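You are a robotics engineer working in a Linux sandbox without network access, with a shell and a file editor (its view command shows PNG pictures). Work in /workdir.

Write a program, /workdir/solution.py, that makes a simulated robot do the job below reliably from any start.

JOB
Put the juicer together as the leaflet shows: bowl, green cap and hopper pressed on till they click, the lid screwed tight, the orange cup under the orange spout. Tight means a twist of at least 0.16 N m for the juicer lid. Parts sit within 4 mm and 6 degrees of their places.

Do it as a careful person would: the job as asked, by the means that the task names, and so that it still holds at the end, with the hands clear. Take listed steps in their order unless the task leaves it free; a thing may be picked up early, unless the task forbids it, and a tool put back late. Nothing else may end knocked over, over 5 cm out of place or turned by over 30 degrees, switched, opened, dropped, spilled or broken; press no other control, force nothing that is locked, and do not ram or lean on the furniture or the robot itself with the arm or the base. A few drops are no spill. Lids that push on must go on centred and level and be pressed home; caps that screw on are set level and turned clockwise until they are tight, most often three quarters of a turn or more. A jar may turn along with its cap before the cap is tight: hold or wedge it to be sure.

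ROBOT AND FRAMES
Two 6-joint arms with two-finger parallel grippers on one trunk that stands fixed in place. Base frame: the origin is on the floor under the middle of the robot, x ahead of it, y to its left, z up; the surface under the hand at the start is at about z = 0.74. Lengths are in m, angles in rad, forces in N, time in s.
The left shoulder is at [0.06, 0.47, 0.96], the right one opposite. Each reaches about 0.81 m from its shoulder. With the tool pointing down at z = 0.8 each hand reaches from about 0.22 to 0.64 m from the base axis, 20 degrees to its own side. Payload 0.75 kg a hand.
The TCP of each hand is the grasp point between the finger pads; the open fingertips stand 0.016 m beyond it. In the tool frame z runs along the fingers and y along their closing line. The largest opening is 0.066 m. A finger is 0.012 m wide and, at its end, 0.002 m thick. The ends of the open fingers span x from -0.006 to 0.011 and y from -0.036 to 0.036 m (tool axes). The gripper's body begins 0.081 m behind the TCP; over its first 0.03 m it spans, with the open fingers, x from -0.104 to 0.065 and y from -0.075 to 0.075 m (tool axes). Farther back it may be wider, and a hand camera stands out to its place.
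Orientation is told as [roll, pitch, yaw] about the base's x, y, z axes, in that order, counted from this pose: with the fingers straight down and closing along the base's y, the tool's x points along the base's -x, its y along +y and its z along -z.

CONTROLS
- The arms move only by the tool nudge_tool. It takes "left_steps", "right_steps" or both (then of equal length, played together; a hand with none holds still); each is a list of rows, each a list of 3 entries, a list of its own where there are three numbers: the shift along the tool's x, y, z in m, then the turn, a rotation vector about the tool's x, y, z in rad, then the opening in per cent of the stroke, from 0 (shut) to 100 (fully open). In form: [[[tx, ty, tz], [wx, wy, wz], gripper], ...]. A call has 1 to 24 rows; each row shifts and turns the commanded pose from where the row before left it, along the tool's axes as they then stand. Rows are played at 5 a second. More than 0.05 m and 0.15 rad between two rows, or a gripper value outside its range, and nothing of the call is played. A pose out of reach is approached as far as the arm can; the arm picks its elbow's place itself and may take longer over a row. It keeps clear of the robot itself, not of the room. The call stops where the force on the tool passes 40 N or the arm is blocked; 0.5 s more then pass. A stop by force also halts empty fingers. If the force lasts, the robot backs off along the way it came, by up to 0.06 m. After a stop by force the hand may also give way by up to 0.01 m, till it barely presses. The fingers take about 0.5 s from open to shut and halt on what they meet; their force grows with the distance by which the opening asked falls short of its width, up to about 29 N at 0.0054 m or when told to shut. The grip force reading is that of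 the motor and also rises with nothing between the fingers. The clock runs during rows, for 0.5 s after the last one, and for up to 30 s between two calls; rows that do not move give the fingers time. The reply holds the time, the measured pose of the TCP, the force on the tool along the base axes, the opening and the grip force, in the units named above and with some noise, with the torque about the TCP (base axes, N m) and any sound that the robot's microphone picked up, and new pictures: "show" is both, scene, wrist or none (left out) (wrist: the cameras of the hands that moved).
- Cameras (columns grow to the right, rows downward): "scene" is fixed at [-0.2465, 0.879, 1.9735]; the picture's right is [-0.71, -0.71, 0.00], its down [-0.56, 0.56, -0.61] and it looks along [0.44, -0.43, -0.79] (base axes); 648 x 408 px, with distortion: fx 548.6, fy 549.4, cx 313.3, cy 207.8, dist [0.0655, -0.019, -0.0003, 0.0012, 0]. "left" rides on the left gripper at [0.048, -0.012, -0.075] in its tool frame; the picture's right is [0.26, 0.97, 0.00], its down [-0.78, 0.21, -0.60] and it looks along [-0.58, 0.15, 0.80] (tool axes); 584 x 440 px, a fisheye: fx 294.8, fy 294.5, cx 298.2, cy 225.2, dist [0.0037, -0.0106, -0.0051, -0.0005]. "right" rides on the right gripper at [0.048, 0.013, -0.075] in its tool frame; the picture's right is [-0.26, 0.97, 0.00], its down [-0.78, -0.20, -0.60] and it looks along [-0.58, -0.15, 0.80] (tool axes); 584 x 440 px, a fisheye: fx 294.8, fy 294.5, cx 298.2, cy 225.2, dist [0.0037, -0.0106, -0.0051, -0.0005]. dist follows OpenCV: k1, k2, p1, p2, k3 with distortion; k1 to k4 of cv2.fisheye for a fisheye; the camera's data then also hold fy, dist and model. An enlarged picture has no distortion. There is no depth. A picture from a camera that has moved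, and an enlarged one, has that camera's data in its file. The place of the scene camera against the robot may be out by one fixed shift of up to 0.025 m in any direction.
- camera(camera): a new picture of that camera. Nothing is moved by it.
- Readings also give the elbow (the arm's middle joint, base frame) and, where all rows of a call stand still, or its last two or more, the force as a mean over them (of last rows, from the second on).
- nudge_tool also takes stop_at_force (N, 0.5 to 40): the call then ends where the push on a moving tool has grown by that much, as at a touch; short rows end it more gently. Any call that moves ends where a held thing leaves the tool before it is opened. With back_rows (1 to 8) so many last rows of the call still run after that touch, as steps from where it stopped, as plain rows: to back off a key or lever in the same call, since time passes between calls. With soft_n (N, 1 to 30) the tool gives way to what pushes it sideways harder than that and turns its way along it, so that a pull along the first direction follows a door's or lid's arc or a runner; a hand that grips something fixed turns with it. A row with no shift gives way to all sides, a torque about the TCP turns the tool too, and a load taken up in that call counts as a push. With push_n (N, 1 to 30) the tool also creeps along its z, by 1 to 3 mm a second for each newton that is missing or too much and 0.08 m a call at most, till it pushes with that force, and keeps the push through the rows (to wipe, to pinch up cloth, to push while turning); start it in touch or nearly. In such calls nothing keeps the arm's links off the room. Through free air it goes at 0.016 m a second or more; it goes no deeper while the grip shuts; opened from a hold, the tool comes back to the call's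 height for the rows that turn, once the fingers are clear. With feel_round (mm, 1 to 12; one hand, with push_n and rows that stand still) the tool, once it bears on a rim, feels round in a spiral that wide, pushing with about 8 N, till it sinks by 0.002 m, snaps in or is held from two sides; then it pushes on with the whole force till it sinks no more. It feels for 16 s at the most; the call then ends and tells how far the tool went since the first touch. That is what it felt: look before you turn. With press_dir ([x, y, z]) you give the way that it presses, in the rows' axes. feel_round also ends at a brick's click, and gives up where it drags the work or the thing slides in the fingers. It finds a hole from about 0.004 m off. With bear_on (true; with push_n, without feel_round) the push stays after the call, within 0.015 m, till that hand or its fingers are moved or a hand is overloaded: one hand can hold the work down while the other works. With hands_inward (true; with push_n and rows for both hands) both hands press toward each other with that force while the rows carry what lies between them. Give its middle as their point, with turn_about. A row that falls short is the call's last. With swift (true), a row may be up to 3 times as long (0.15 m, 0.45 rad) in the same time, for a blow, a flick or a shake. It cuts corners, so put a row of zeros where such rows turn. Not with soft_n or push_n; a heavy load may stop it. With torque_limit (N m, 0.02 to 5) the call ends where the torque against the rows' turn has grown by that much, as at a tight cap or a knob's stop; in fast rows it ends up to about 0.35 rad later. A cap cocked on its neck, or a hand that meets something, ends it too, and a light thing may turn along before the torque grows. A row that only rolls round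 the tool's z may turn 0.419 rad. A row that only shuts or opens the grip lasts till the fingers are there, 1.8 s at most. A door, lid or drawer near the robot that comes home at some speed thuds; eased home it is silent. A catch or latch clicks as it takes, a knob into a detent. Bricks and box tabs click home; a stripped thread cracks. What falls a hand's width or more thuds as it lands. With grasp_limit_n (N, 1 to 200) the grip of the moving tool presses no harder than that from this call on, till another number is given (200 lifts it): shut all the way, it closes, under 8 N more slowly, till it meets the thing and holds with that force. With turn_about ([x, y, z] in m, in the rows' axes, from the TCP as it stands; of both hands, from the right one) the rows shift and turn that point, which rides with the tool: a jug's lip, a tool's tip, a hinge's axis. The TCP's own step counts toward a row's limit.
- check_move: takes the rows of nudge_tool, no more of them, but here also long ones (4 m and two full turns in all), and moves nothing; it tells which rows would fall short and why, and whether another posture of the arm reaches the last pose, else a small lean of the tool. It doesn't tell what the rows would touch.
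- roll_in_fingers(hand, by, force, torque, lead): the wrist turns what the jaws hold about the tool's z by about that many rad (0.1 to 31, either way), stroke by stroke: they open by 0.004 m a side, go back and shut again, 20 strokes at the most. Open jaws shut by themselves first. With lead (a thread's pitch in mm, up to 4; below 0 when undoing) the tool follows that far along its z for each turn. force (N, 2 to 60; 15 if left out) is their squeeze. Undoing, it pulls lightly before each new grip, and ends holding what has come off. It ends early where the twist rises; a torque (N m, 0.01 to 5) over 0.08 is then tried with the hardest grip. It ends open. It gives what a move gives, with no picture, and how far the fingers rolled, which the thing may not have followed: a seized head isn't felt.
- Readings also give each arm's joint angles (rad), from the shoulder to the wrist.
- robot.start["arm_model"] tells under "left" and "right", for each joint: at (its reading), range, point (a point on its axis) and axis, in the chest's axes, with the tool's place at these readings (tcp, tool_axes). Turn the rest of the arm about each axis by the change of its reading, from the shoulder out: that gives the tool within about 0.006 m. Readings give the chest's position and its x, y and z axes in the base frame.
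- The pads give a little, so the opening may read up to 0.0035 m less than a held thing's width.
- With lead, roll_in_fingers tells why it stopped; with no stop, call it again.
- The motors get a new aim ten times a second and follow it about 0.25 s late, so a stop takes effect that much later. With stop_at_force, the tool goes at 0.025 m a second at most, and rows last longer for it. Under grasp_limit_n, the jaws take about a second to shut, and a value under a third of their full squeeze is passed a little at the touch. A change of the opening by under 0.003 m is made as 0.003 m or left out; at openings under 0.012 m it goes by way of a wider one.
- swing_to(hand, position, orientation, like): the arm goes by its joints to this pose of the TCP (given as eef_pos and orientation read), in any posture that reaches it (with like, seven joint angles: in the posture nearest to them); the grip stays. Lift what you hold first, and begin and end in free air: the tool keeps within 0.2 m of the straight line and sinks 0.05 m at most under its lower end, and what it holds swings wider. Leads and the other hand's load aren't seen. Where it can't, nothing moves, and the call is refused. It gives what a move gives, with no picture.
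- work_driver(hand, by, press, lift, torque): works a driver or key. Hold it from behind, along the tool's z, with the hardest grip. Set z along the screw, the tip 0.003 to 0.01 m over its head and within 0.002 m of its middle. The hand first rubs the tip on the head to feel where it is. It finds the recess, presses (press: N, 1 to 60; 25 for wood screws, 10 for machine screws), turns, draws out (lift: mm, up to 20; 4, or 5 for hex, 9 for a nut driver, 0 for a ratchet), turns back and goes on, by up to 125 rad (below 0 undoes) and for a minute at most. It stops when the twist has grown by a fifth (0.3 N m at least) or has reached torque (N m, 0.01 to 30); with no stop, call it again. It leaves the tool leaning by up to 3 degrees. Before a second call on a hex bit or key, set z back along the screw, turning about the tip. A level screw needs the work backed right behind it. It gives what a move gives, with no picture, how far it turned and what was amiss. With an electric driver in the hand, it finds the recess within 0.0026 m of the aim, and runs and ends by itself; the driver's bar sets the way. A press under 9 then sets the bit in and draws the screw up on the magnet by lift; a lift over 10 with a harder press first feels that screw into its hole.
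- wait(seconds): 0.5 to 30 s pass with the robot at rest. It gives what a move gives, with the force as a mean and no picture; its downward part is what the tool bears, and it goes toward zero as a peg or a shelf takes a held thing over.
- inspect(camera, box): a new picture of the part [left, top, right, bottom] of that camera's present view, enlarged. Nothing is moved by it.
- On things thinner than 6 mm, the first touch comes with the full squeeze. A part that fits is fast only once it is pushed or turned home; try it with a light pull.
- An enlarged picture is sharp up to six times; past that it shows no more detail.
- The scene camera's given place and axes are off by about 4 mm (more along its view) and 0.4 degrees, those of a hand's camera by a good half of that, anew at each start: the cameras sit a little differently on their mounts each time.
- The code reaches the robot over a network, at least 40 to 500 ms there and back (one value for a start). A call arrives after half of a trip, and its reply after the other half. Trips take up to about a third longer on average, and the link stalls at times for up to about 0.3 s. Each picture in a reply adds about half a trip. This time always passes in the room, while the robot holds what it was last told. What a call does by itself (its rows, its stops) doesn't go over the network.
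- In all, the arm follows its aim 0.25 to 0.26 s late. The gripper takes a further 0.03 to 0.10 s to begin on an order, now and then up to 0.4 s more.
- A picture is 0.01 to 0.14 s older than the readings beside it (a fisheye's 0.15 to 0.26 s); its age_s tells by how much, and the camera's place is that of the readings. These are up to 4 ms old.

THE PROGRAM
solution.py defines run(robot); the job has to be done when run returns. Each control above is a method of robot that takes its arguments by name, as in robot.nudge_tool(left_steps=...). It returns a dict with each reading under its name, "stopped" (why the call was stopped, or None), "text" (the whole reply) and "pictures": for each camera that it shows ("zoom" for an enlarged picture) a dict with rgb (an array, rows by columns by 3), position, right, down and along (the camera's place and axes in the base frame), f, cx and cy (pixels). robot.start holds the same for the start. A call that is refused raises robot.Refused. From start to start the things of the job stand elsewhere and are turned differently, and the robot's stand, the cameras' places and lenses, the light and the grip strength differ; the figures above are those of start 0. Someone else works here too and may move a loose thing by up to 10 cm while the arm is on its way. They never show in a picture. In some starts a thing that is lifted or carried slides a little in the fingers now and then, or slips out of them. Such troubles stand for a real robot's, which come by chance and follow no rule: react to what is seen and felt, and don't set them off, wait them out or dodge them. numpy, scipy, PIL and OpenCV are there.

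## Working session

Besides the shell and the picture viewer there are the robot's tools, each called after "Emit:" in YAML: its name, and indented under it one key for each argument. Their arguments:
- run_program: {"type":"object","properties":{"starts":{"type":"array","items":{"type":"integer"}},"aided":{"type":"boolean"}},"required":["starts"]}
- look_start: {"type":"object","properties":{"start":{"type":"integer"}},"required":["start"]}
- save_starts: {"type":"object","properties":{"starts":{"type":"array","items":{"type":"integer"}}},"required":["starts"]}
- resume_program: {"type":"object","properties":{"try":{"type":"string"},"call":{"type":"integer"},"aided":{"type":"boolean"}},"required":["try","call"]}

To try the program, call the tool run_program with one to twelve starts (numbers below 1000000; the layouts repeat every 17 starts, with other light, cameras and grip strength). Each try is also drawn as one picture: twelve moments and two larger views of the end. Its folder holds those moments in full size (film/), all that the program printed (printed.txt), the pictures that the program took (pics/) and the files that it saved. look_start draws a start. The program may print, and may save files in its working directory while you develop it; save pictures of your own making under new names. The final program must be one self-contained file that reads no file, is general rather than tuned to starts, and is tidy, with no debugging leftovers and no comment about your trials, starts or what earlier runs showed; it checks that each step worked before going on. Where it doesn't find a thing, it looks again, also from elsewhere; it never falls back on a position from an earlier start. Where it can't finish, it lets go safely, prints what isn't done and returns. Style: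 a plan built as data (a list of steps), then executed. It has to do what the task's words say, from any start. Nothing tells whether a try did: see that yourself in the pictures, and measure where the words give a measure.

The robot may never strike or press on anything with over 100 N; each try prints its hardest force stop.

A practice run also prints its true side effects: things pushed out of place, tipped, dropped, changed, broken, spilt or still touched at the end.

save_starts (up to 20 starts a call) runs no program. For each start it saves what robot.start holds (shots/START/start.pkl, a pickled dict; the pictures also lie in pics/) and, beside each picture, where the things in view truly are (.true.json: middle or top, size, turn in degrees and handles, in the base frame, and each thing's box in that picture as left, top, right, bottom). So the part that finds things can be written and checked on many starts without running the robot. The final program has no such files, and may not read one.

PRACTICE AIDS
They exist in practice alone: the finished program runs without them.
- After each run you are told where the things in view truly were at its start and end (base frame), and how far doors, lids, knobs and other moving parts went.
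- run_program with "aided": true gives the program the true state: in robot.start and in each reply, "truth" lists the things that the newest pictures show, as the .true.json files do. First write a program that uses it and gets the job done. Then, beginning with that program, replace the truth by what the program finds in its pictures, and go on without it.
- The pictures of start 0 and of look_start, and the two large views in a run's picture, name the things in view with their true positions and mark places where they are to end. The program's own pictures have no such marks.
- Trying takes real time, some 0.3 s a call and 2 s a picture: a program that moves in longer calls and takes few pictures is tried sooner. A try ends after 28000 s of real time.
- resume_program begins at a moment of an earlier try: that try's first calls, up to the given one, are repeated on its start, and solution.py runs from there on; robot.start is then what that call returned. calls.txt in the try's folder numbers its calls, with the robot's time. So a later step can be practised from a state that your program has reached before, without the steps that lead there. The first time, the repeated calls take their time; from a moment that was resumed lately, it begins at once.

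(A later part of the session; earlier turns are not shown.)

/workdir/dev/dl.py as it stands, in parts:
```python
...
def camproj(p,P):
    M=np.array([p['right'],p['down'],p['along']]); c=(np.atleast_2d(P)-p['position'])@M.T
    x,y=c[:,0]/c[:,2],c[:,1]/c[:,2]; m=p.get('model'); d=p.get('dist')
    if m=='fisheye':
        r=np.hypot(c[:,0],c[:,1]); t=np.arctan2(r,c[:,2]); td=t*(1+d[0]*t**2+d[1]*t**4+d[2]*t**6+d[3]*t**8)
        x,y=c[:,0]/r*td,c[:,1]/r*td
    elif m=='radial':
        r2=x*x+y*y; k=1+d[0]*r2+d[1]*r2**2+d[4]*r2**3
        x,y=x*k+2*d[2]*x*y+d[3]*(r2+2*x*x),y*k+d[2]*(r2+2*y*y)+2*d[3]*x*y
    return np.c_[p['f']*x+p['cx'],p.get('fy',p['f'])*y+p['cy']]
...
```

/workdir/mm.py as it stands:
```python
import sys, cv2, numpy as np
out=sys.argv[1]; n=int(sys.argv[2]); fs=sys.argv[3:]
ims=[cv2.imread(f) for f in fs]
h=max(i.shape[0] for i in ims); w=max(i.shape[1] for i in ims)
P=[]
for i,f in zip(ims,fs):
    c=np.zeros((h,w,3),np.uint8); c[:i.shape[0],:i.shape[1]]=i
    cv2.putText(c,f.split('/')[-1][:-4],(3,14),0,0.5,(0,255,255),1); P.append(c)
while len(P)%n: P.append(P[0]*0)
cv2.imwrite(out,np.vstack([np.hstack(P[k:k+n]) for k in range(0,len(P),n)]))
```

View /workdir/v/a.png

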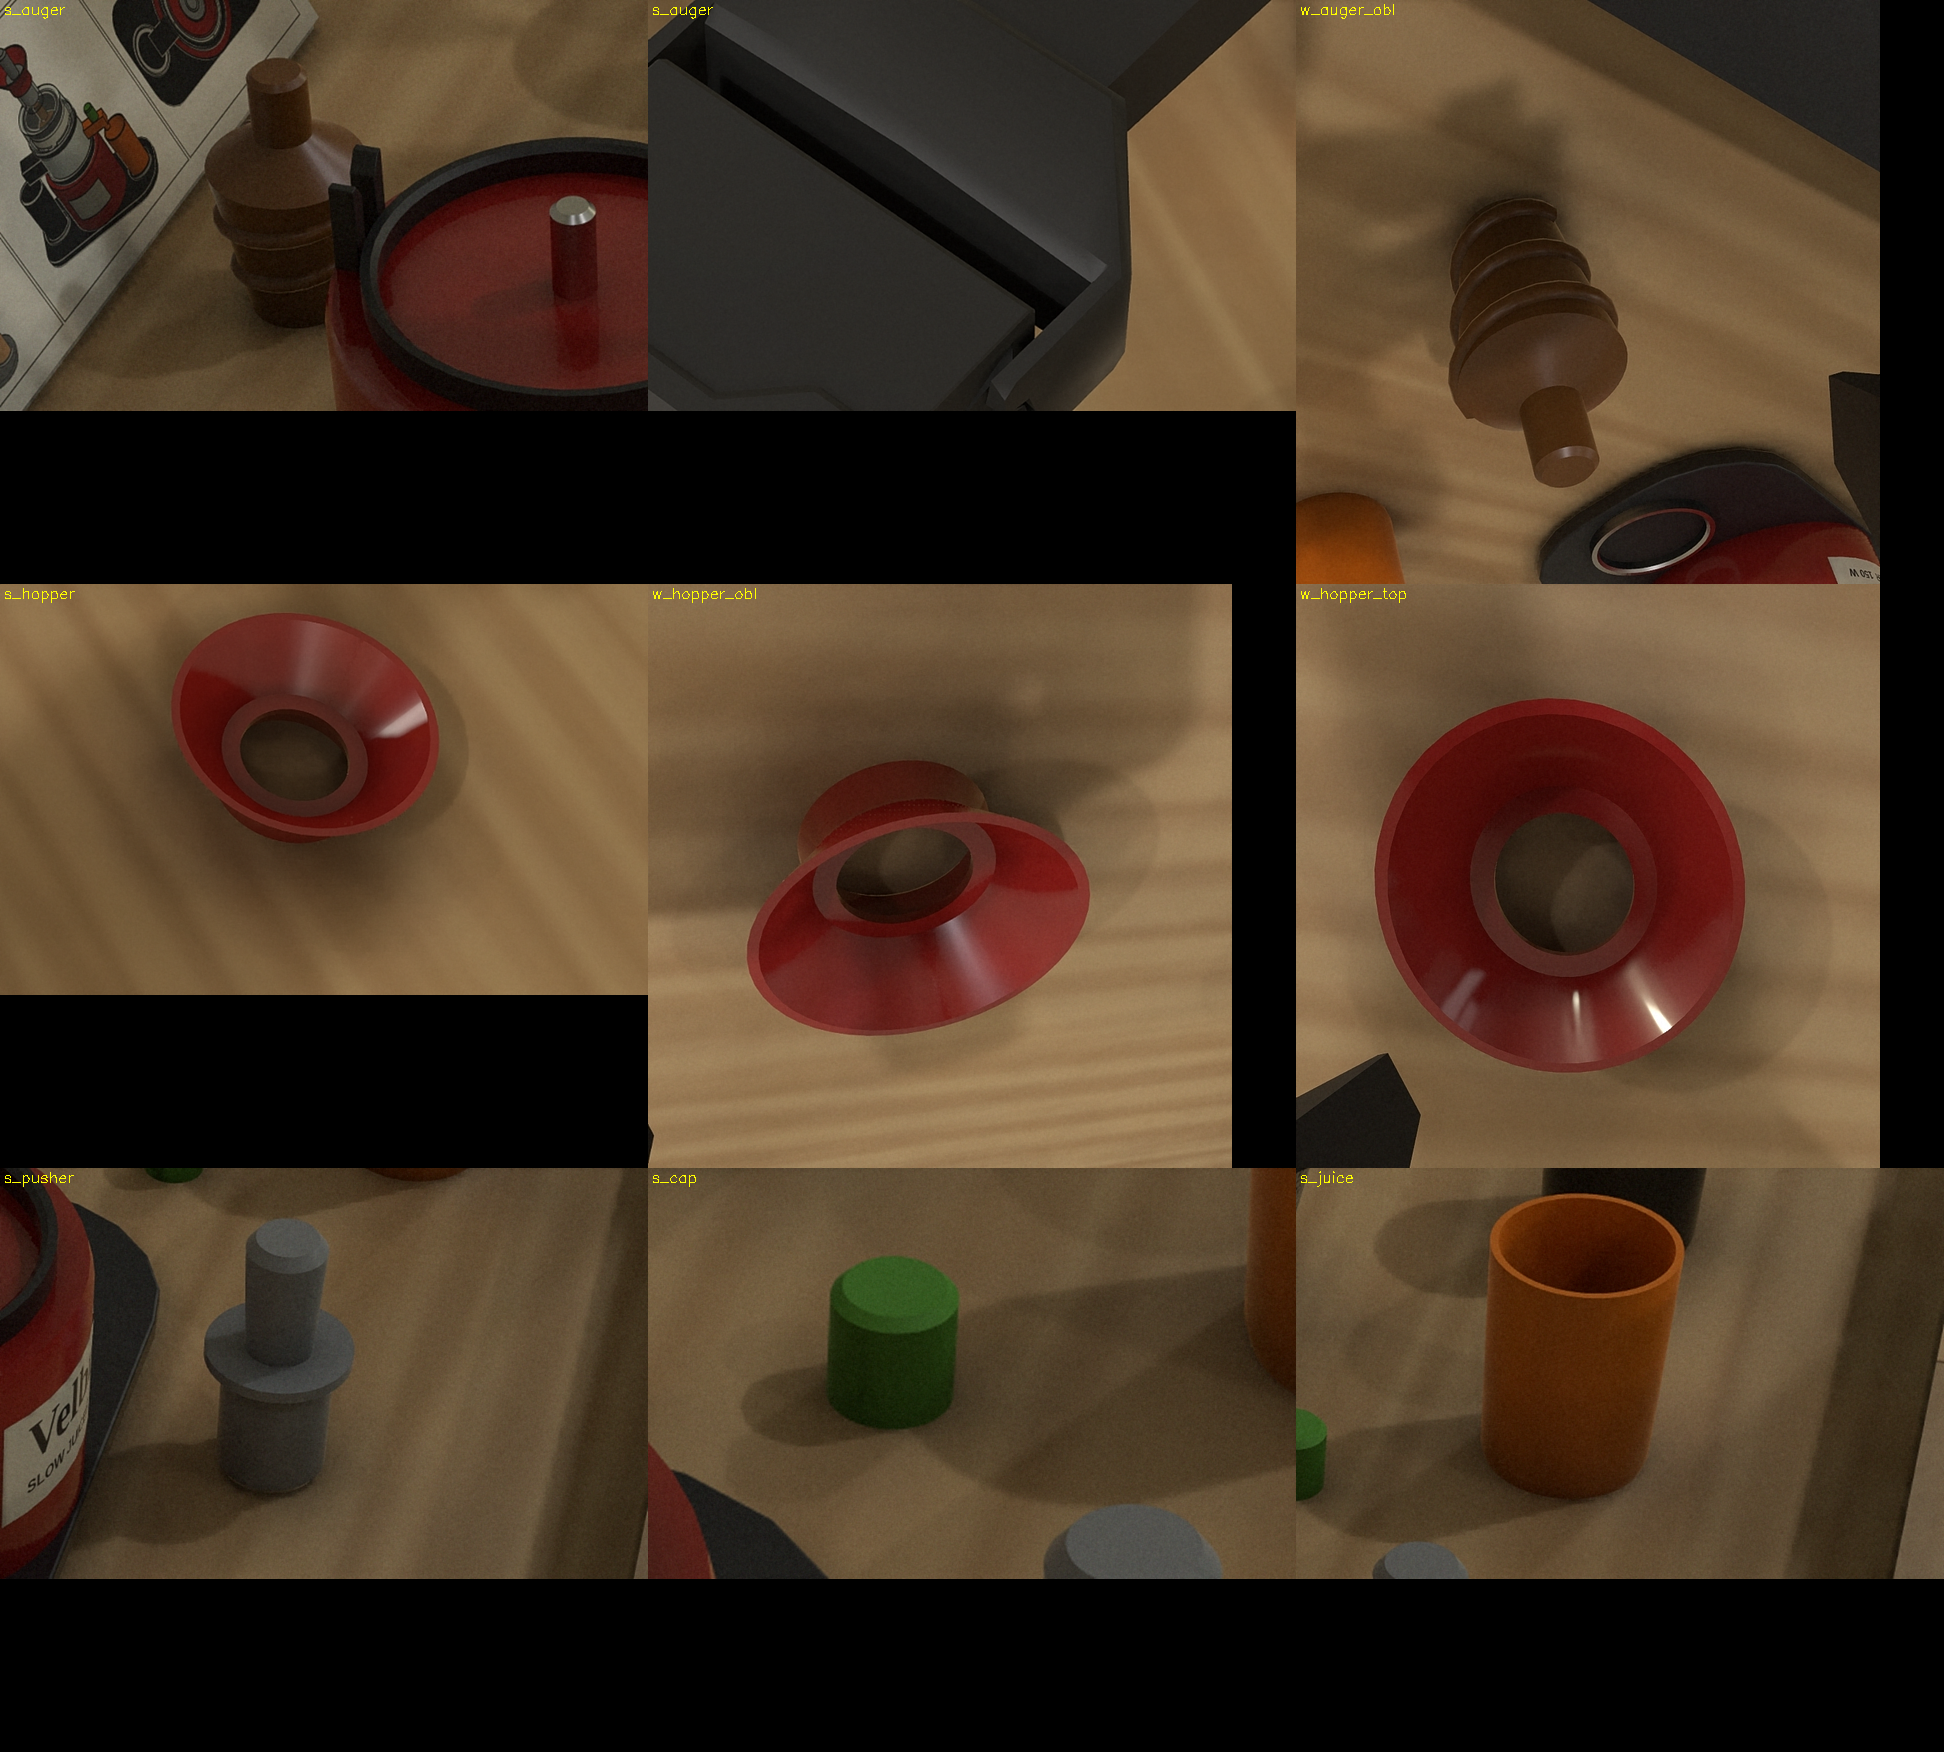

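```bash
cd /workdir/dev; cat > geo.py <<'E'
import cv2
import numpy as np
from scipy.spatial.transform import Rotation

MM = 0.001
TABLE_Z = 0.74
UP = np.array([0.0, 0.0, 1.0])


# ------------------------------------------------------------------ geometry

def frame(p=(0, 0, 0), w=(0, 0, 0)):
    """A pose from a position and a rotation vector."""
    T = np.eye(4)
    T[:3, :3] = Rotation.from_rotvec(w).as_matrix()
    T[:3, 3] = p
    return T


def turn(yaw):
    return frame(w=(0, 0, yaw))


def inv(T):
    out = np.eye(4)
    out[:3, :3] = T[:3, :3].T
    out[:3, 3] = -T[:3, :3].T @ T[:3, 3]
    return out


def apply(T, points):
    return np.asarray(points) @ T[:3, :3].T + T[:3, 3]


def rotvec(T):
    return Rotation.from_matrix(T[:3, :3]).as_rotvec()


def unit(v):
    return v / np.maximum(np.linalg.norm(v, axis=-1, keepdims=True), 1e-12)


def yaw_of(T):
    return np.arctan2(T[1, 0], T[0, 0])


# -------------------------------------------------------------------- solids

class Lathe:
    """A solid of revolution; its profile (r, z in mm) runs outward, up and back in."""

    def __init__(self, paint, profile, at=(0, 0), soft=()):
        self.paint = paint
        self.profile = np.array(profile, float) * MM
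        self.at = np.array([at[0], at[1], 0]) * MM
        step = np.diff(self.profile, axis=0)
        self.length = np.linalg.norm(step, axis=1)
        self.along = unit(step)
        self.normal = self.along[:, ::-1] * (1, -1)
        self.rims = [k for k, (r, _) in enumerate(self.profile) if r > 0 and k not in soft]

    def edges(self, eye, spacing):
        """Points on the rims and on the outline seen from the eye, with their tangents."""
        points, tangents = [], []
        for r, z in self.profile[self.rims]:
            a = np.linspace(0, 2 * np.pi, max(12, int(2 * np.pi * r / spacing)), endpoint=False)
            points.append(np.c_[r * np.cos(a), r * np.sin(a), np.full(len(a), z)])
            tangents.append(np.c_[-np.sin(a), np.cos(a), np.zeros(len(a))])
        e = eye - self.at
        for (r, z), (nr, nz), (dr, dz), length in zip(self.profile, self.normal, self.along, self.length):
            cos = (nr * r + nz * (z - e[2])) / (nr * np.hypot(e[0], e[1]) + 1e-12)
            if abs(cos) < 1 and length > spacing:
                s = np.arange(spacing / 2, length, spacing)
                for a in np.arctan2(e[1], e[0]) + np.array([-1, 1]) * np.arccos(cos):
                    t = np.array([dr * np.cos(a), dr * np.sin(a), dz])
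                    points.append([r * np.cos(a), r * np.sin(a), z] + s[:, None] * t)
                    tangents.append(np.tile(t, (len(s), 1)))
        if not points:
            return np.zeros((0, 3)), np.zeros((0, 3))
        return np.vstack(points) + self.at, np.vstack(tangents)

    def surface(self, spacing):
        points = []
        for start, along, length in zip(self.profile, self.along, self.length):
            n = max(1, round(length / spacing))
            for r, z in start + along * ((np.arange(n) + 0.5) * length / n)[:, None]:
                a = np.linspace(0, 2 * np.pi, max(3, int(2 * np.pi * r / spacing)), endpoint=False) + 97 * z / MM
                points.append(np.c_[r * np.cos(a), r * np.sin(a), np.full(len(a), z)])
        return np.vstack(points) + self.at

    def hit(self, eye, rays):
        """How far along each ray (in its own lengths) the solid is first met."""
        e = eye - self.at
        nr, nz = self.normal.T
        u = (self.normal * self.profile[:-1]).sum(1) - nz * e[2]
        v = -nz * rays[:, 2:]
        a = nr ** 2 * (rays[:, :2] ** 2).sum(1, keepdims=True) - v * v
        b = nr ** 2 * (rays[:, :2] @ e[:2])[:, None] - u * v
        c = nr ** 2 * (e[:2] @ e[:2]) - u * u
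        root = np.sqrt(np.maximum(b * b - a * c, 0))
        first = np.full(len(rays), np.inf)
        for sign in (-1, 1):
            t = (-b + sign * root) / np.where(a == 0, 1e-18, a)
            r = np.hypot(e[0] + t * rays[:, :1], e[1] + t * rays[:, 1:2]) - self.profile[:-1, 0]
            z = e[2] + t * rays[:, 2:] - self.profile[:-1, 1]
            s = r * self.along[:, 0] + z * self.along[:, 1]
            on = (t > 0) & (s >= 0) & (s <= self.length) & (np.abs(r * nr + z * nz) < 1e-6)
            first = np.minimum(first, np.where(on, t, np.inf).min(1))
        return first


class Prism:
    """A convex outline (mm, anticlockwise) raised from one height to another."""

    def __init__(self, paint, outline, low, high, upright=True, pose=np.eye(4)):
        self.paint = paint
        flat = np.array(outline, float) * MM
        side = unit(np.roll(flat, -1, 0) - flat)[:, ::-1] * (1, -1)
        normals = np.vstack([np.c_[side, np.zeros(len(flat))], UP, -UP])
        self.normals = normals @ pose[:3, :3].T
        self.offsets = np.r_[(side * flat).sum(1), high * MM, -low * MM] + self.normals @ pose[:3, 3]
        self.foot, self.top = (apply(pose, np.c_[flat, np.full(len(flat), z * MM)]) for z in (low, high))
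        self.lines = [(a, b) for ring in (self.foot, self.top) for a, b in zip(ring, np.roll(ring, -1, 0))]
        if upright:
            self.lines += list(zip(self.foot, self.top))

    def edges(self, eye, spacing):
        points, tangents = [], []
        for a, b in self.lines:
            n = max(1, round(np.linalg.norm(b - a) / spacing))
            points.append(a + (b - a) * ((np.arange(n) + 0.5) / n)[:, None])
            tangents.append(np.tile(unit(b - a), (n, 1)))
        return np.vstack(points), np.vstack(tangents)

    def surface(self, spacing):
        corners = np.vstack([self.foot, self.top])
        low, high = corners.min(0), corners.max(0)
        counts = np.maximum(1, np.round((high - low) / spacing)).astype(int)
        axes = [a + (b - a) * (np.arange(n) + 0.5) / n for a, b, n in zip(low, high, counts)]
        grid = np.stack(np.meshgrid(*axes), -1).reshape(-1, 3)
        gap = self.offsets - grid @ self.normals.T
        face, depth = gap.argmin(1), gap.min(1)
        return (grid + self.normals[face] * depth[:, None])[(depth >= 0) & (depth < spacing)]

    def hit(self, eye, rays):
        rate = rays @ self.normals.T
        t = (self.offsets - self.normals @ eye) / np.where(rate == 0, 1e-18, rate)
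        enter = np.where(rate < 0, t, -np.inf).max(1)
        leave = np.where(rate >= 0, t, np.inf).min(1)
        return np.where((enter < leave) & (leave > 0), enter, np.inf)


def box(paint, x, y, z, pose=np.eye(4)):
    return Prism(paint, [(x[0], y[0]), (x[1], y[0]), (x[1], y[1]), (x[0], y[1])], *z, pose=pose)


def ring(paint, inner, outer, low, high, at=(0, 0)):
    return Lathe(paint, [(inner, low), (outer, low), (outer, high), (inner, high), (inner, low)], at, soft=(4,))


def rounded(half_x, half_y, radius, pieces):
    """The outline of a rectangle with rounded corners."""
    return [(sx * (half_x - radius) + radius * np.cos(a), sy * (half_y - radius) + radius * np.sin(a))
            for k, (sx, sy) in enumerate([(1, 1), (-1, 1), (-1, -1), (1, -1)])
            for a in np.linspace(k, k + 1, pieces + 1) * np.pi / 2]


def hidden(eye, points, things, margin=0.0006):
    """Which points are covered, seen from the eye, by the things (solids, pose)."""
    out = np.zeros(len(points), bool)
    limit = 1 - margin / np.linalg.norm(points - eye, axis=1)
    for solids, pose in things:
        back = inv(pose)
        e = apply(back, eye)
        rays = apply(back, points) - e
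        for solid in solids:
            if solid.paint != "glass":
                out |= solid.hit(e, rays) < limit
    return out
E
cat > shapes0.py <<'E'
from geo import *
def make(name, q):
    g=type('o',(),q)
    if name in('juice','pulp'): return [Lathe(name,[(0,0),(g.rb,0),(g.r,g.zb),(g.r,78),(g.ri,78),(g.ri,3),(0,3)],soft=(2,5))]
    if name=='cap': return [Lathe('green',[(0,0),(g.r,0),(g.r,g.zb),(g.rt,22),(0,22)])]
    if name=='pusher': return [Lathe('grey',[(0,0),(g.r0,0),(g.r1,g.z0),(g.r1,g.z1),(g.rf,g.z1),(g.rf,g.z2),(g.rk,g.z2),(g.rk,g.z3),(g.rt,92),(0,92)])]
    if name=='auger': return [Lathe('brown',[(0,0),(g.r0,0),(g.r1,g.z1),(g.rk,g.z2),(g.rk,g.z3),(g.rt,94),(0,94)])]
    if name=='hopper': return [Lathe('red',[(g.rs,0),(g.rc,0),(g.rc,g.zc),(47,36),(g.ri,36),(g.rf,g.zf),(g.rh,g.zf),(g.rh,g.zh),(g.rs,g.zh),(g.rs,0)],soft=(8,9))]
    if name=='strainer': return [Lathe('mesh',[(0,0),(g.r0,0),(g.r1,g.z1),(0,g.z1-60)],soft=(2,)),ring('black',g.ri,g.ro,g.z1,85)]
    if name=='frame':
        s=[ring('white',g.bi,g.bo,0,g.bz),ring('white',g.ti,g.to,g.tz,70)]
        for k in range(4):
            s+=[box('white',(g.pi,g.po),(-g.pw,g.pw),(g.bz,g.tz),turn(k*np.pi/2+np.radians(g.a))),box('green',(g.po,g.go),(-g.gw,g.gw),(g.g0,g.g1),turn(k*np.pi/2+np.radians(g.a)))]
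        return s
    if name=='lid': return [ring('black',g.bi,g.bo,0,g.bz),Lathe('glass',[(g.wo,g.bz),(g.wo,g.wz),(g.w2,g.z2),(g.to,g.z3),(g.to,105),(g.ti,105),(g.ti,g.z4)],soft=(0,))]
    if name=='bowl': return [Lathe('glass',[(g.rh,0),(g.ro,0),(g.ro,60),(g.ri,60),(g.ri,g.zf),(g.rh,g.zf)]),
        box('orange',(56,g.ox),(-g.oy,g.oy),(g.o0,g.o1)),Lathe('black',[(g.nr,g.o1),(g.nr,g.nz-g.nb),(g.nr-g.nb,g.nz),(0,g.nz)],(g.nx,0)),
        box('black',(-g.bx,-56),(-g.by,g.by),(g.b0,g.b1)),box('black',(-g.fx,g.fx),(g.fi,g.fy),(g.f0,g.f1))]
    if name=='base': return [Prism('black',rounded(158,76,g.pr,3),0,g.pz,upright=False),
        Lathe('red',[(g.r,g.pz),(g.r,g.z1),(g.r2,g.z2),(0,g.z2)]),ring('black',g.li,g.lo,g.z2,g.lz),
        Lathe('steel',[(g.sr,g.z2),(g.sr,g.sz-g.sb),(g.sr-g.sb,g.sz),(0,g.sz)]),
        ring('steel',g.ci,g.co,g.pz,g.cz,(g.cx,0)),ring('steel',g.ci,g.co,g.pz,g.cz,(-g.cx,0)),
        box('black',(g.p0,g.p1),(g.py0,g.py1),(g.z2-3,g.pt)),box('black',(-g.p1,-g.p0),(g.py0,g.py1),(g.z2-3,g.pt))]
Q=dict(juice=dict(rb=29.5,r=30,zb=1,ri=27.5),pulp=dict(rb=29.5,r=30,zb=1,ri=27.5),cap=dict(r=11,zb=20,rt=9),
 pusher=dict(r0=15,r1=17.5,z0=3,z1=44,rf=24,z2=48,rk=12,z3=89,rt=9),
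 auger=dict(r0=15,r1=26,z1=56,rk=9,z2=70,z3=92,rt=7.5),
 hopper=dict(rs=23.5,rc=26.5,zc=14,ri=44,rf=25,zf=15,rh=19,zh=12),
 strainer=dict(r0=24,r1=40,z1=71,ri=41,ro=49),
 frame=dict(bi=44,bo=53.5,bz=5,ti=44,to=49,tz=57,pi=44,po=48,pw=4,go=52,gw=1.5,g0=6,g1=52,a=45),
 lid=dict(bi=59,bo=62.5,bz=9,wo=60,wz=45,w2=56,z2=50,z3=50,to=23,ti=20,z4=47),
 bowl=dict(rh=8,ro=57,ri=54,zf=3,ox=114,oy=11,o0=6,o1=22,nr=6.5,nz=32,nb=1,nx=95,bx=108,by=17,b0=4,b1=26,fx=3,fi=57,fy=82,f0=10,f1=50),
 base=dict(pr=40,pz=8,r=72,z1=85,r2=66,z2=94,li=58,lo=63,lz=102,sr=6.5,sz=125,sb=2,ci=31,co=35,cz=14,cx=112,p0=4,p1=10,py0=66,py1=74,pt=122))
E
cat > shapefit.py <<'E'
import sys,glob,pickle,json,os
from shapes0 import *
def feat(rgb,s=0.8):
    L=np.log(cv2.GaussianBlur(rgb.astype(np.float32),(0,0),s)+25)
    return np.dstack([L.mean(2),2.0*(L[...,0]-L[...,2]),2.5*(L[...,1]-0.5*(L[...,0]+L[...,2]))]).astype(np.float32)
def campose(p):
    T=np.eye(4); M=np.array([p['right'],p['down'],p['along']]).T; u,_,v=np.linalg.svd(M); T[:3,:3]=u@v; T[:3,3]=p['position']; return T
def proj(p,c): return c[...,:2]/c[...,2:]*p['f']+(p['cx'],p['cy'])
def samples(sol,T,p,px=4):
    eye=inv(T)[:3,3]; sp=px*T[2,3]/p['f']; sp=max(sp,0.0006)
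    out=[s.edges(eye,sp) for s in sol]
    X=np.vstack([o[0] for o in out]); t=np.vstack([o[1] for o in out])
    return X,t,eye,sp
def profile(F,uv,n,L):
    d=np.arange(-L-1,L+1.01,0.5,dtype=np.float32); t=n[:,::-1]*(1,-1); acc=0
    for o in(-1.3,0,1.3):
        P=(uv[:,None]+t[:,None]*o+n[:,None]*d[None,:,None]).astype(np.float32)
        acc=acc+cv2.remap(F,P[...,0],P[...,1],cv2.INTER_LINEAR,borderMode=cv2.BORDER_REPLICATE)/3
    g=np.linalg.norm(acc[:,2:]-acc[:,:-2],axis=2); d=d[1:-1]
    a,b,c=g[:,:-2],g[:,1:-1],g[:,2:]
    pk=(b>a)&(b>=c); off=d[1:-1]+0.25*(a-c)/np.minimum(a-2*b+c,-1e-9)*pk
    return off,np.where(pk,b**2/(b**2+0.04**2),0)
def load(name):
    D=[]
    for f in sorted(glob.glob(f'/workdir/runs/*/[sw]_{name}*.pkl')):
        d=pickle.load(open(f,'rb')); t=d['extra']; p=d['pic']
        W=frame([t['centre'][0],t['centre'][1],0.74],[0,0,np.radians(t['yaw'])])
        if name=='bowl': W=W@frame([-0.003,-0.0125,0])
        D.append(dict(f=f,p=p,W=W,T=inv(campose(p))@W,F=feat(p['rgb']),scene='/s_' in f))
    return D
def geom(sol,d,T=None):
    T=d['T'] if T is None else T; p=d['p']
    X,t,eye,sp=samples(sol,T,p); ok=~hidden(eye,X,[(sol,np.eye(4))])
    uv=proj(p,apply(T,X)); tv=proj(p,apply(T,X+t*1e-4))-uv; n=unit(tv)[:,::-1]*(1,-1)
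    H,W=p['rgb'].shape[:2]; ok&=(uv>2).all(1)&(uv<(W-3,H-3)).all(1)
    return X,uv,n,ok,sp
def shiftsearch(sol,d,rad):
    F=cv2.GaussianBlur(d['F'],(0,0),1.2); gx=cv2.Sobel(F,-1,1,0)/8; gy=cv2.Sobel(F,-1,0,1)/8
    G=[]
    for k in range(8):
        g=np.linalg.norm(gx*np.cos(k*np.pi/8)+gy*np.sin(k*np.pi/8),axis=2); go=np.linalg.norm(-gx*np.sin(k*np.pi/8)+gy*np.cos(k*np.pi/8),axis=2); g=np.maximum(g-1.5*go,0)
        g=g*g/(g*g+0.02**2); G.append(cv2.GaussianBlur(g,(0,0),1.5)-cv2.GaussianBlur(g,(0,0),12))
    G=np.array(G); best=(-9,)
    for sc in ([1] if d['scene'] else [0.94,0.97,1,1.03,1.06]):
        T=d['T'].copy(); T[:3,3]*=sc
        X,uv,n,ok,_=geom(sol,d,T); uv,n=uv[ok][::3],n[ok][::3]
        if len(uv)<10: continue
        b=np.round(np.arctan2(n[:,1],n[:,0])/(np.pi/8)).astype(int)%8
        r=np.arange(-rad,rad+1,3); S=np.stack(np.meshgrid(r,r),-1).reshape(-1,2)
        P=np.round(uv[None]+S[:,None]).astype(int); H,W=G.shape[1:]
        s=G[b[None],P[...,1].clip(0,H-1),P[...,0].clip(0,W-1)].mean(1); k=s.argmax()
        if s[k]>best[0]: best=(s[k],S[k],T)
    if len(best)==1: return
    _,S,T=best; c=apply(T,[0,0,0.03]); uv=proj(d['p'],c)+S; v=np.r_[(uv-(d['p']['cx'],d['p']['cy']))/d['p']['f'],1]
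    w=np.cross(unit(c),unit(v)); d['T']=frame(w=w)@T
def jac(d,X,n,uv):
    J=[]
    for k in range(6):
        e=np.zeros(6); e[k]=1e-5
        J.append(((proj(d['p'],apply(d['T']@frame(e[:3],e[3:]),X))-uv)*n).sum(1)/1e-5)
    return np.array(J).T
def step(name,q,D,sig,free):
    sol=make(name,q); A=np.zeros((len(free),)*2); B=np.zeros(len(free)); keep=[]
    for d in D:
        X,uv,n,ok,sp=geom(sol,d)
        if ok.sum()<20: d['score']=0; continue
        eye=inv(d['T'])[:3,3]; Js=[]
        for k in free:
            q2=dict(q); q2[k]+=1e-4
            X2=np.vstack([s.edges(eye,sp)[0] for s in make(name,q2)])
            if len(X2)!=len(X): q2[k]-=2e-4; X2=2*X-np.vstack([s.edges(eye,sp)[0] for s in make(name,q2)])
            Js.append((((proj(d['p'],apply(d['T'],X2))-uv)*n).sum(1)/1e-4)[ok])
        X,uv,n=X[ok],uv[ok],n[ok]; J=jac(d,X,n,uv)
        off,w=profile(d['F'],uv,n,int(3*sig)+1); w=w*np.exp(-off**2/2/sig**2); tot=w.sum(1)
        r=(w*off).sum(1)/np.maximum(tot,1e-9); wt=tot/(tot+0.3); d['score']=w.max(1).mean()
        pr=np.array([1/0.02]*3+([1/0.002]*2 if d['scene'] else [1/0.05]*2)+[1/0.03])**2*4
        Hp=J.T@(J*wt[:,None])+np.diag(pr); gp=J.T@(wt*r)
        if d['scene'] and 'T0' in d:
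            a=unit(inv(d['T'])[:3,3]); e=np.linalg.norm(d['T0'][:3,3])-np.linalg.norm(d['T'][:3,3]); j=np.r_[-a,0,0,0]; Hp+=np.outer(j,j)*100/0.006**2; gp+=j*e*100/0.006**2
        if free and d.get('use',1):
            Js=np.array(Js).T; C=J.T@(Js*wt[:,None]); Hi=np.linalg.inv(Hp)
            A+=Js.T@(Js*wt[:,None])-C.T@Hi@C; B+=Js.T@(wt*r)-C.T@Hi@gp
        else: C=np.zeros((6,len(free)))
        keep.append((d,Hp,gp,C))
    dq=np.linalg.solve(A+np.eye(len(free))*30,B) if free else np.zeros(0)
    for k,v in zip(free,dq): q[k]+=float(v)
    for d,Hp,gp,C in keep:
        e=np.linalg.solve(Hp,gp-C@dq); d['T']=d['T']@frame(e[:3],e[3:])
def draw(sol,d,s=1):
    im=cv2.resize(d['p']['rgb'][...,::-1].copy(),None,fx=s,fy=s); im=np.clip(im*(150/np.percentile(im,70)),0,255).astype(np.uint8)
    X,uv,n,ok,_=geom(sol,d)
    for u in uv[ok]:
        u=np.round((u+0.5)*s-0.5).astype(int); im[u[1],u[0]]=(0,255,255) 
        im[u[1],u[0]+1]=(0,255,255)
    return im
if __name__=='__main__':
    name=sys.argv[1]; q=dict(Q[name]); D=load(name); sol=make(name,q)
    for d in D: d['T0']=d['T'].copy(); shiftsearch(sol,d,45 if d['scene'] else 120)
    for sig in(6,6,4,4,3,3,2,2): step(name,q,D,sig,[])
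    if len(sys.argv)>2:
        free=[k for k in q if k not in sys.argv[2].split(',')]
        top=sorted(d['score'] for d in D)[len(D)//2]
        for d in D: d['use']=d['score']>0.8*top
        for sig in(5,5,4,4,4,3,3,3,2,2,2,2,1.5,1.5,1.5,1,1,1,1,1): step(name,q,D,sig,free)
        print(name,{k:round(v,1) for k,v in q.items()})
    print([(d['f'].split('start')[1][:-4].replace(name,''),round(d['score'],2)) for d in D])
    sol=make(name,q)
    for k,d in enumerate(sorted(D,key=lambda d:-d['score'])): cv2.imwrite(f"/workdir/v/fit_{name}_{'s' if d['scene'] else 'w'}{k}.png",draw(sol,d))
    pickle.dump([(d['f'],d['T'],d['W'],d['score']) for d in D],open(f'/workdir/dev/fit_{name}.pkl','wb'))
E
export OMP_NUM_THREADS=1; for n in juice cap pusher auger hopper strainer frame lid bowl base; do rm -f ../v/fit_${n}_*; python3 shapefit.py $n - ; done
```

```text
juice {'rb': 26.3, 'r': 27.8, 'zb': 0.9, 'ri': 25.4}
[('10/s_', np.float32(0.38)), ('10/w__obl', np.float32(0.62)), ('10/w__top', np.float32(0.74)), ('12/s_', np.float32(0.52)), ('12/w__obl', np.float32(0.6)), ('12/w__top', np.float32(0.8)), ('7/s_', np.float32(0.57)), ('7/w__obl', np.float32(0.47)), ('7/w__top', np.float32(0.74))]
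cap {'r': 11.0, 'zb': 19.9, 'rt': 9.0}
[('10/s_', np.float32(0.08)), ('10/w__obl', np.float32(0.8)), ('10/w__top', np.float32(0.81)), ('12/s_', np.float32(0.28)), ('12/w__obl', np.float32(0.6)), ('12/w__top', np.float32(0.84)), ('7/s_', np.float32(0.28)), ('7/w__obl', np.float32(0.68)), ('7/w__top', np.float32(0.84))]
pusher {'r0': 13.5, 'r1': 17.9, 'z0': 2.9, 'z1': 44.9, 'rf': 23.9, 'z2': 48.9, 'rk': 12.5, 'z3': 87.5, 'rt': 10.0}
[('10/s_', np.float32(0.63)), ('10/w__obl', np.float32(0.66)), ('12/s_', np.float32(0.68)), ('12/w__obl', np.float32(0.69)), ('12/w__top', np.float32(0.53)), ('7/s_', np.float32(0.67)), ('7/w__obl', np.float32(0.63))]
auger {'r0': 15.5, 'r1': 26.7, 'z1': 56.7, 'rk': 9.7, 'z2': 69.8, 'z3': 91.8, 'rt': 7.8}
[('10/s_', np.float32(0.14)), ('10/w__obl', np.float32(0.59)), ('10/w__top', np.float32(0.72)), ('12/s_', np.float32(0.54)), ('12/w__obl', np.float32(0.61)), ('12/w__top', np.float32(0.65)), ('7/s_', np.float32(0.61)), ('7/w__obl', np.float32(0.46))]
hopper {'rs': 25.0, 'rc': 27.5, 'zc': 15.0, 'ri': 43.9, 'rf': 26.1, 'zf': 14.9, 'rh': 19.4, 'zh': 12.1}
[('10/s_', np.float32(0.86)), ('10/w__obl', np.float32(0.84)), ('10/w__top', np.float32(0.87)), ('12/s_', np.float32(0.65)), ('12/w__obl', np.float32(0.85)), ('12/w__top', np.float32(0.92)), ('7/s_', np.float32(0.41)), ('7/w__obl', np.float32(0.84)), ('7/w__top', np.float32(0.9))]
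strainer {'r0': 21.1, 'r1': 37.3, 'z1': 70.3, 'ri': 40.6, 'ro': 48.6}
[('10/s_', np.float32(0.44)), ('10/w__obl', np.float32(0.48)), ('12/s_', np.float32(0.72)), ('12/w__obl', np.float32(0.7)), ('7/s_', np.float32(0.71)), ('7/w__obl', np.float32(0.71)), ('7/w__top', np.float32(0.7))]
frame {'bi': 44.3, 'bo': 53.6, 'bz': 6.8, 'ti': 44.3, 'to': 50.1, 'tz': 55.8, 'pi': 44.2, 'po': 47.5, 'pw': 4.4, 'go': 50.4, 'gw': 2.4, 'g0': 3.8, 'g1': 53.5, 'a': 45.1}
[('10/s_', np.float32(0.16)), ('10/w__obl', np.float32(0.53)), ('10/w__top', np.float32(0.65)), ('12/s_', np.float32(0.62)), ('12/w__obl', np.float32(0.57)), ('12/w__top', np.float32(0.58)), ('7/s_', np.float32(0.63)), ('7/w__obl', np.float32(0.56)), ('7/w__top', np.float32(0.57))]
lid {'bi': 58.4, 'bo': 62.0, 'bz': 9.6, 'wo': 56.1, 'wz': 43.7, 'w2': 56.1, 'z2': 43.8, 'z3': 54.6, 'to': 21.1, 'ti': 20.2, 'z4': 47.8}
[('10/s_', np.float32(0.19)), ('10/w__obl', np.float32(0.47)), ('10/w__top', np.float32(0.47)), ('12/s_', np.float32(0.56)), ('12/w__obl', np.float32(0.45)), ('12/w__top', np.float32(0.45)), ('7/s_', np.float32(0.46)), ('7/w__obl', np.float32(0.37)), ('7/w__top', np.float32(0.38))]
bowl {'rh': 8.5, 'ro': 57.4, 'ri': 57.4, 'zf': -0.5, 'ox': 113.3, 'oy': 10.2, 'o0': 11.2, 'o1': 24.4, 'nr': 5.6, 'nz': 29.4, 'nb': -0.2, 'nx': 94.9, 'bx': 106.7, 'by': 15.2, 'b0': 5.0, 'b1': 32.4, 'fx': 3.8, 'fi': 59.3, 'fy': 81.1, 'f0': 14.0, 'f1': 43.1}
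[('10/s_', np.float32(0.59)), ('10/w__obl', np.float32(0.52)), ('10/w__top', np.float32(0.58)), ('12/s_', np.float32(0.61)), ('12/w__obl', np.float32(0.55)), ('12/w__top', np.float32(0.48)), ('7/s_', np.float32(0.63)), ('7/w__obl', np.float32(0.49)), ('7/w__top', np.float32(0.61))]
base {'pr': 35.8, 'pz': 6.2, 'r': 74.3, 'z1': 90.4, 'r2': 64.6, 'z2': 91.5, 'li': 59.0, 'lo': 59.0, 'lz': 97.6, 'sr': 6.9, 'sz': 118.2, 'sb': -0.3, 'ci': 31.2, 'co': 31.2, 'cz': 9.8, 'cx': 116.8, 'p0': 5.4, 'p1': 11.8, 'py0': 64.8, 'py1': 72.4, 'pt': 118.7}
[('10/s_', np.float32(0.63)), ('10/w__obl', np.float32(0.72)), ('10/w__top', np.float32(0.65)), ('12/s_', np.float32(0.68)), ('12/w__obl', np.float32(0.68)), ('12/w__top', np.float32(0.53)), ('7/s_', np.float32(0.69)), ('7/w__obl', np.float32(0.73)), ('7/w__top', np.float32(0.72))]
```

```bash
cd /workdir/dev; cat > rzmap.py <<'E'
from shapefit import *
name=sys.argv[1]; r0,r1,z0,z1=map(float,sys.argv[2:6]); at=float(sys.argv[6]) if len(sys.argv)>6 else 0
D=load(name); fits={f:(T,s) for f,T,W,s in pickle.load(open(f'fit_{name}.pkl','rb'))}
top=np.median([s for T,s in fits.values()])
rs=np.arange(r0,r1,0.25); zs=np.arange(z0,z1,0.25); acc=np.zeros((len(zs),len(rs)))
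a=np.linspace(0,2*np.pi,90,endpoint=False)
for d in D:
    T,s=fits[d['f']]
    if s<0.85*top: continue
    F=feat(d['p']['rgb'],0.6); gx=cv2.Sobel(F,-1,1,0)/8; gy=cv2.Sobel(F,-1,0,1)/8
    R,Z=np.meshgrid(rs*MM,zs*MM); m=0
    for t in a:
        X=np.stack([R*np.cos(t)+at*MM,R*np.sin(t),Z],-1); uv=proj(d['p'],apply(T,X)); tv=unit(proj(d['p'],apply(T,X+1e-4*np.array([-np.sin(t),np.cos(t),0])))-uv)
        uv=uv.astype(np.float32); a1=cv2.remap(gx,uv[...,0],uv[...,1],1); a2=cv2.remap(gy,uv[...,0],uv[...,1],1)
        g=np.linalg.norm(a1*tv[...,1:]-a2*tv[...,:1],axis=2); o=np.linalg.norm(a1*tv[...,:1]+a2*tv[...,1:],axis=2); g=np.maximum(g-2*o,0); m=m+np.sqrt(g)
    acc+=m/m.max()
from scipy.ndimage import maximum_filter,gaussian_filter
h=acc-gaussian_filter(acc,8); pk=np.argwhere((h==maximum_filter(h,7))); pk=sorted(pk,key=lambda k:-h[tuple(k)])[:14]
print(name,[(float(rs[j]),float(zs[i]),round(float(h[i,j]/h.max()),2)) for i,j in pk])
im=((acc-acc.min())/(acc.max()-acc.min())*255).astype(np.uint8)[::-1]; im=cv2.applyColorMap(im,cv2.COLORMAP_INFERNO)
cv2.imwrite(f'/workdir/v/rz_{name}.png',im)
E
export OMP_NUM_THREADS=1
python3 rzmap.py juice 15 40 -10 90; python3 rzmap.py base 2 85 -5 135;python3 rzmap.py bowl 2 70 -10 70; python3 rzmap.py lid 10 70 -10 115;  python3 rzmap.py hopper 10 55 -10 45; python3 rzmap.py strainer 2 55 -10 95; python3 rzmap.py frame 35 60 -10 80; cd ..; python3 mm.py v/a.png 7 v/rz_*.png; python3 mm.py v/b.png 3 v/fit_base_s*.png v/fit_bowl_s*.png
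```

```text
juice [(27.75, 78.0, 1.0), (25.5, 78.0, 0.69), (27.75, 1.75, 0.27), (31.0, 75.75, 0.19), (24.25, -3.25, 0.18), (24.0, -1.5, 0.17), (24.75, -9.75, 0.16), (24.5, -8.5, 0.16), (28.0, 22.0, 0.15), (28.0, 23.0, 0.15), (28.0, 33.5, 0.15), (28.0, 69.0, 0.14), (28.0, 24.0, 0.14), (28.0, 31.0, 0.14)]
base [(7.25, 118.25, 1.0), (59.0, 98.0, 0.45), (64.25, 100.0, 0.36), (74.25, 90.5, 0.33), (61.75, 88.25, 0.31), (65.25, 92.75, 0.3), (62.75, 102.0, 0.26), (75.0, 7.75, 0.24), (4.5, 121.0, 0.22), (6.5, 89.75, 0.22), (59.0, 91.75, 0.2), (62.75, 79.0, 0.19), (56.5, 93.5, 0.19), (6.25, 62.5, 0.18)]
bowl [(57.5, 60.0, 1.0), (8.0, 4.0, 0.98), (57.5, -0.5, 0.4), (9.5, -0.75, 0.4), (54.5, 59.5, 0.39), (55.0, 4.5, 0.39), (8.0, -3.75, 0.28), (8.0, -7.5, 0.24), (61.75, 50.0, 0.15), (58.25, 50.25, 0.14), (63.0, 45.25, 0.12), (50.5, 53.75, 0.11), (66.0, 13.0, 0.11), (58.5, 36.0, 0.1)]
lid [(56.25, 43.5, 1.0), (62.5, 10.5, 0.91), (23.25, 105.25, 0.89), (62.25, 0.5, 0.83), (20.0, 56.5, 0.8), (58.75, 10.25, 0.63), (20.25, 105.0, 0.61), (61.75, 14.25, 0.46), (23.0, 56.0, 0.4), (23.25, 60.25, 0.3), (56.25, 6.75, 0.26), (23.5, 68.75, 0.25), (54.5, 4.5, 0.25), (20.5, 102.75, 0.24)]
hopper [(47.0, 36.0, 1.0), (26.0, 15.0, 0.95), (19.5, 15.0, 0.67), (44.0, 36.0, 0.63), (19.25, 12.25, 0.29), (26.75, -1.0, 0.27), (26.75, 12.25, 0.24), (27.75, 0.25, 0.2), (23.75, 1.5, 0.19), (25.25, 10.75, 0.15), (30.5, 3.25, 0.12), (28.5, 8.0, 0.12), (44.25, 41.25, 0.11), (20.25, 19.5, 0.11)]
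strainer [(48.5, 85.0, 1.0), (40.75, 85.0, 0.59), (48.75, 72.25, 0.48), (38.5, 72.0, 0.31), (25.5, 0.75, 0.24), (25.5, 3.5, 0.21), (43.75, 88.25, 0.2), (40.75, 90.0, 0.17), (43.5, 68.5, 0.15), (44.5, 82.25, 0.14), (40.5, 66.5, 0.14), (44.75, 67.75, 0.13), (37.0, 92.5, 0.13), (35.25, 47.75, 0.12)]
frame [(50.0, 70.0, 1.0), (44.25, 6.75, 0.79), (53.5, 6.75, 0.76), (44.5, 70.0, 0.73), (44.25, 56.0, 0.47), (50.25, 56.25, 0.36), (44.25, 0.0, 0.35), (53.75, 2.0, 0.34), (47.25, 73.0, 0.21), (47.0, 52.75, 0.19), (41.75, 3.0, 0.16), (38.75, 63.5, 0.1), (49.75, 13.75, 0.1), (50.75, 15.25, 0.09)]
```

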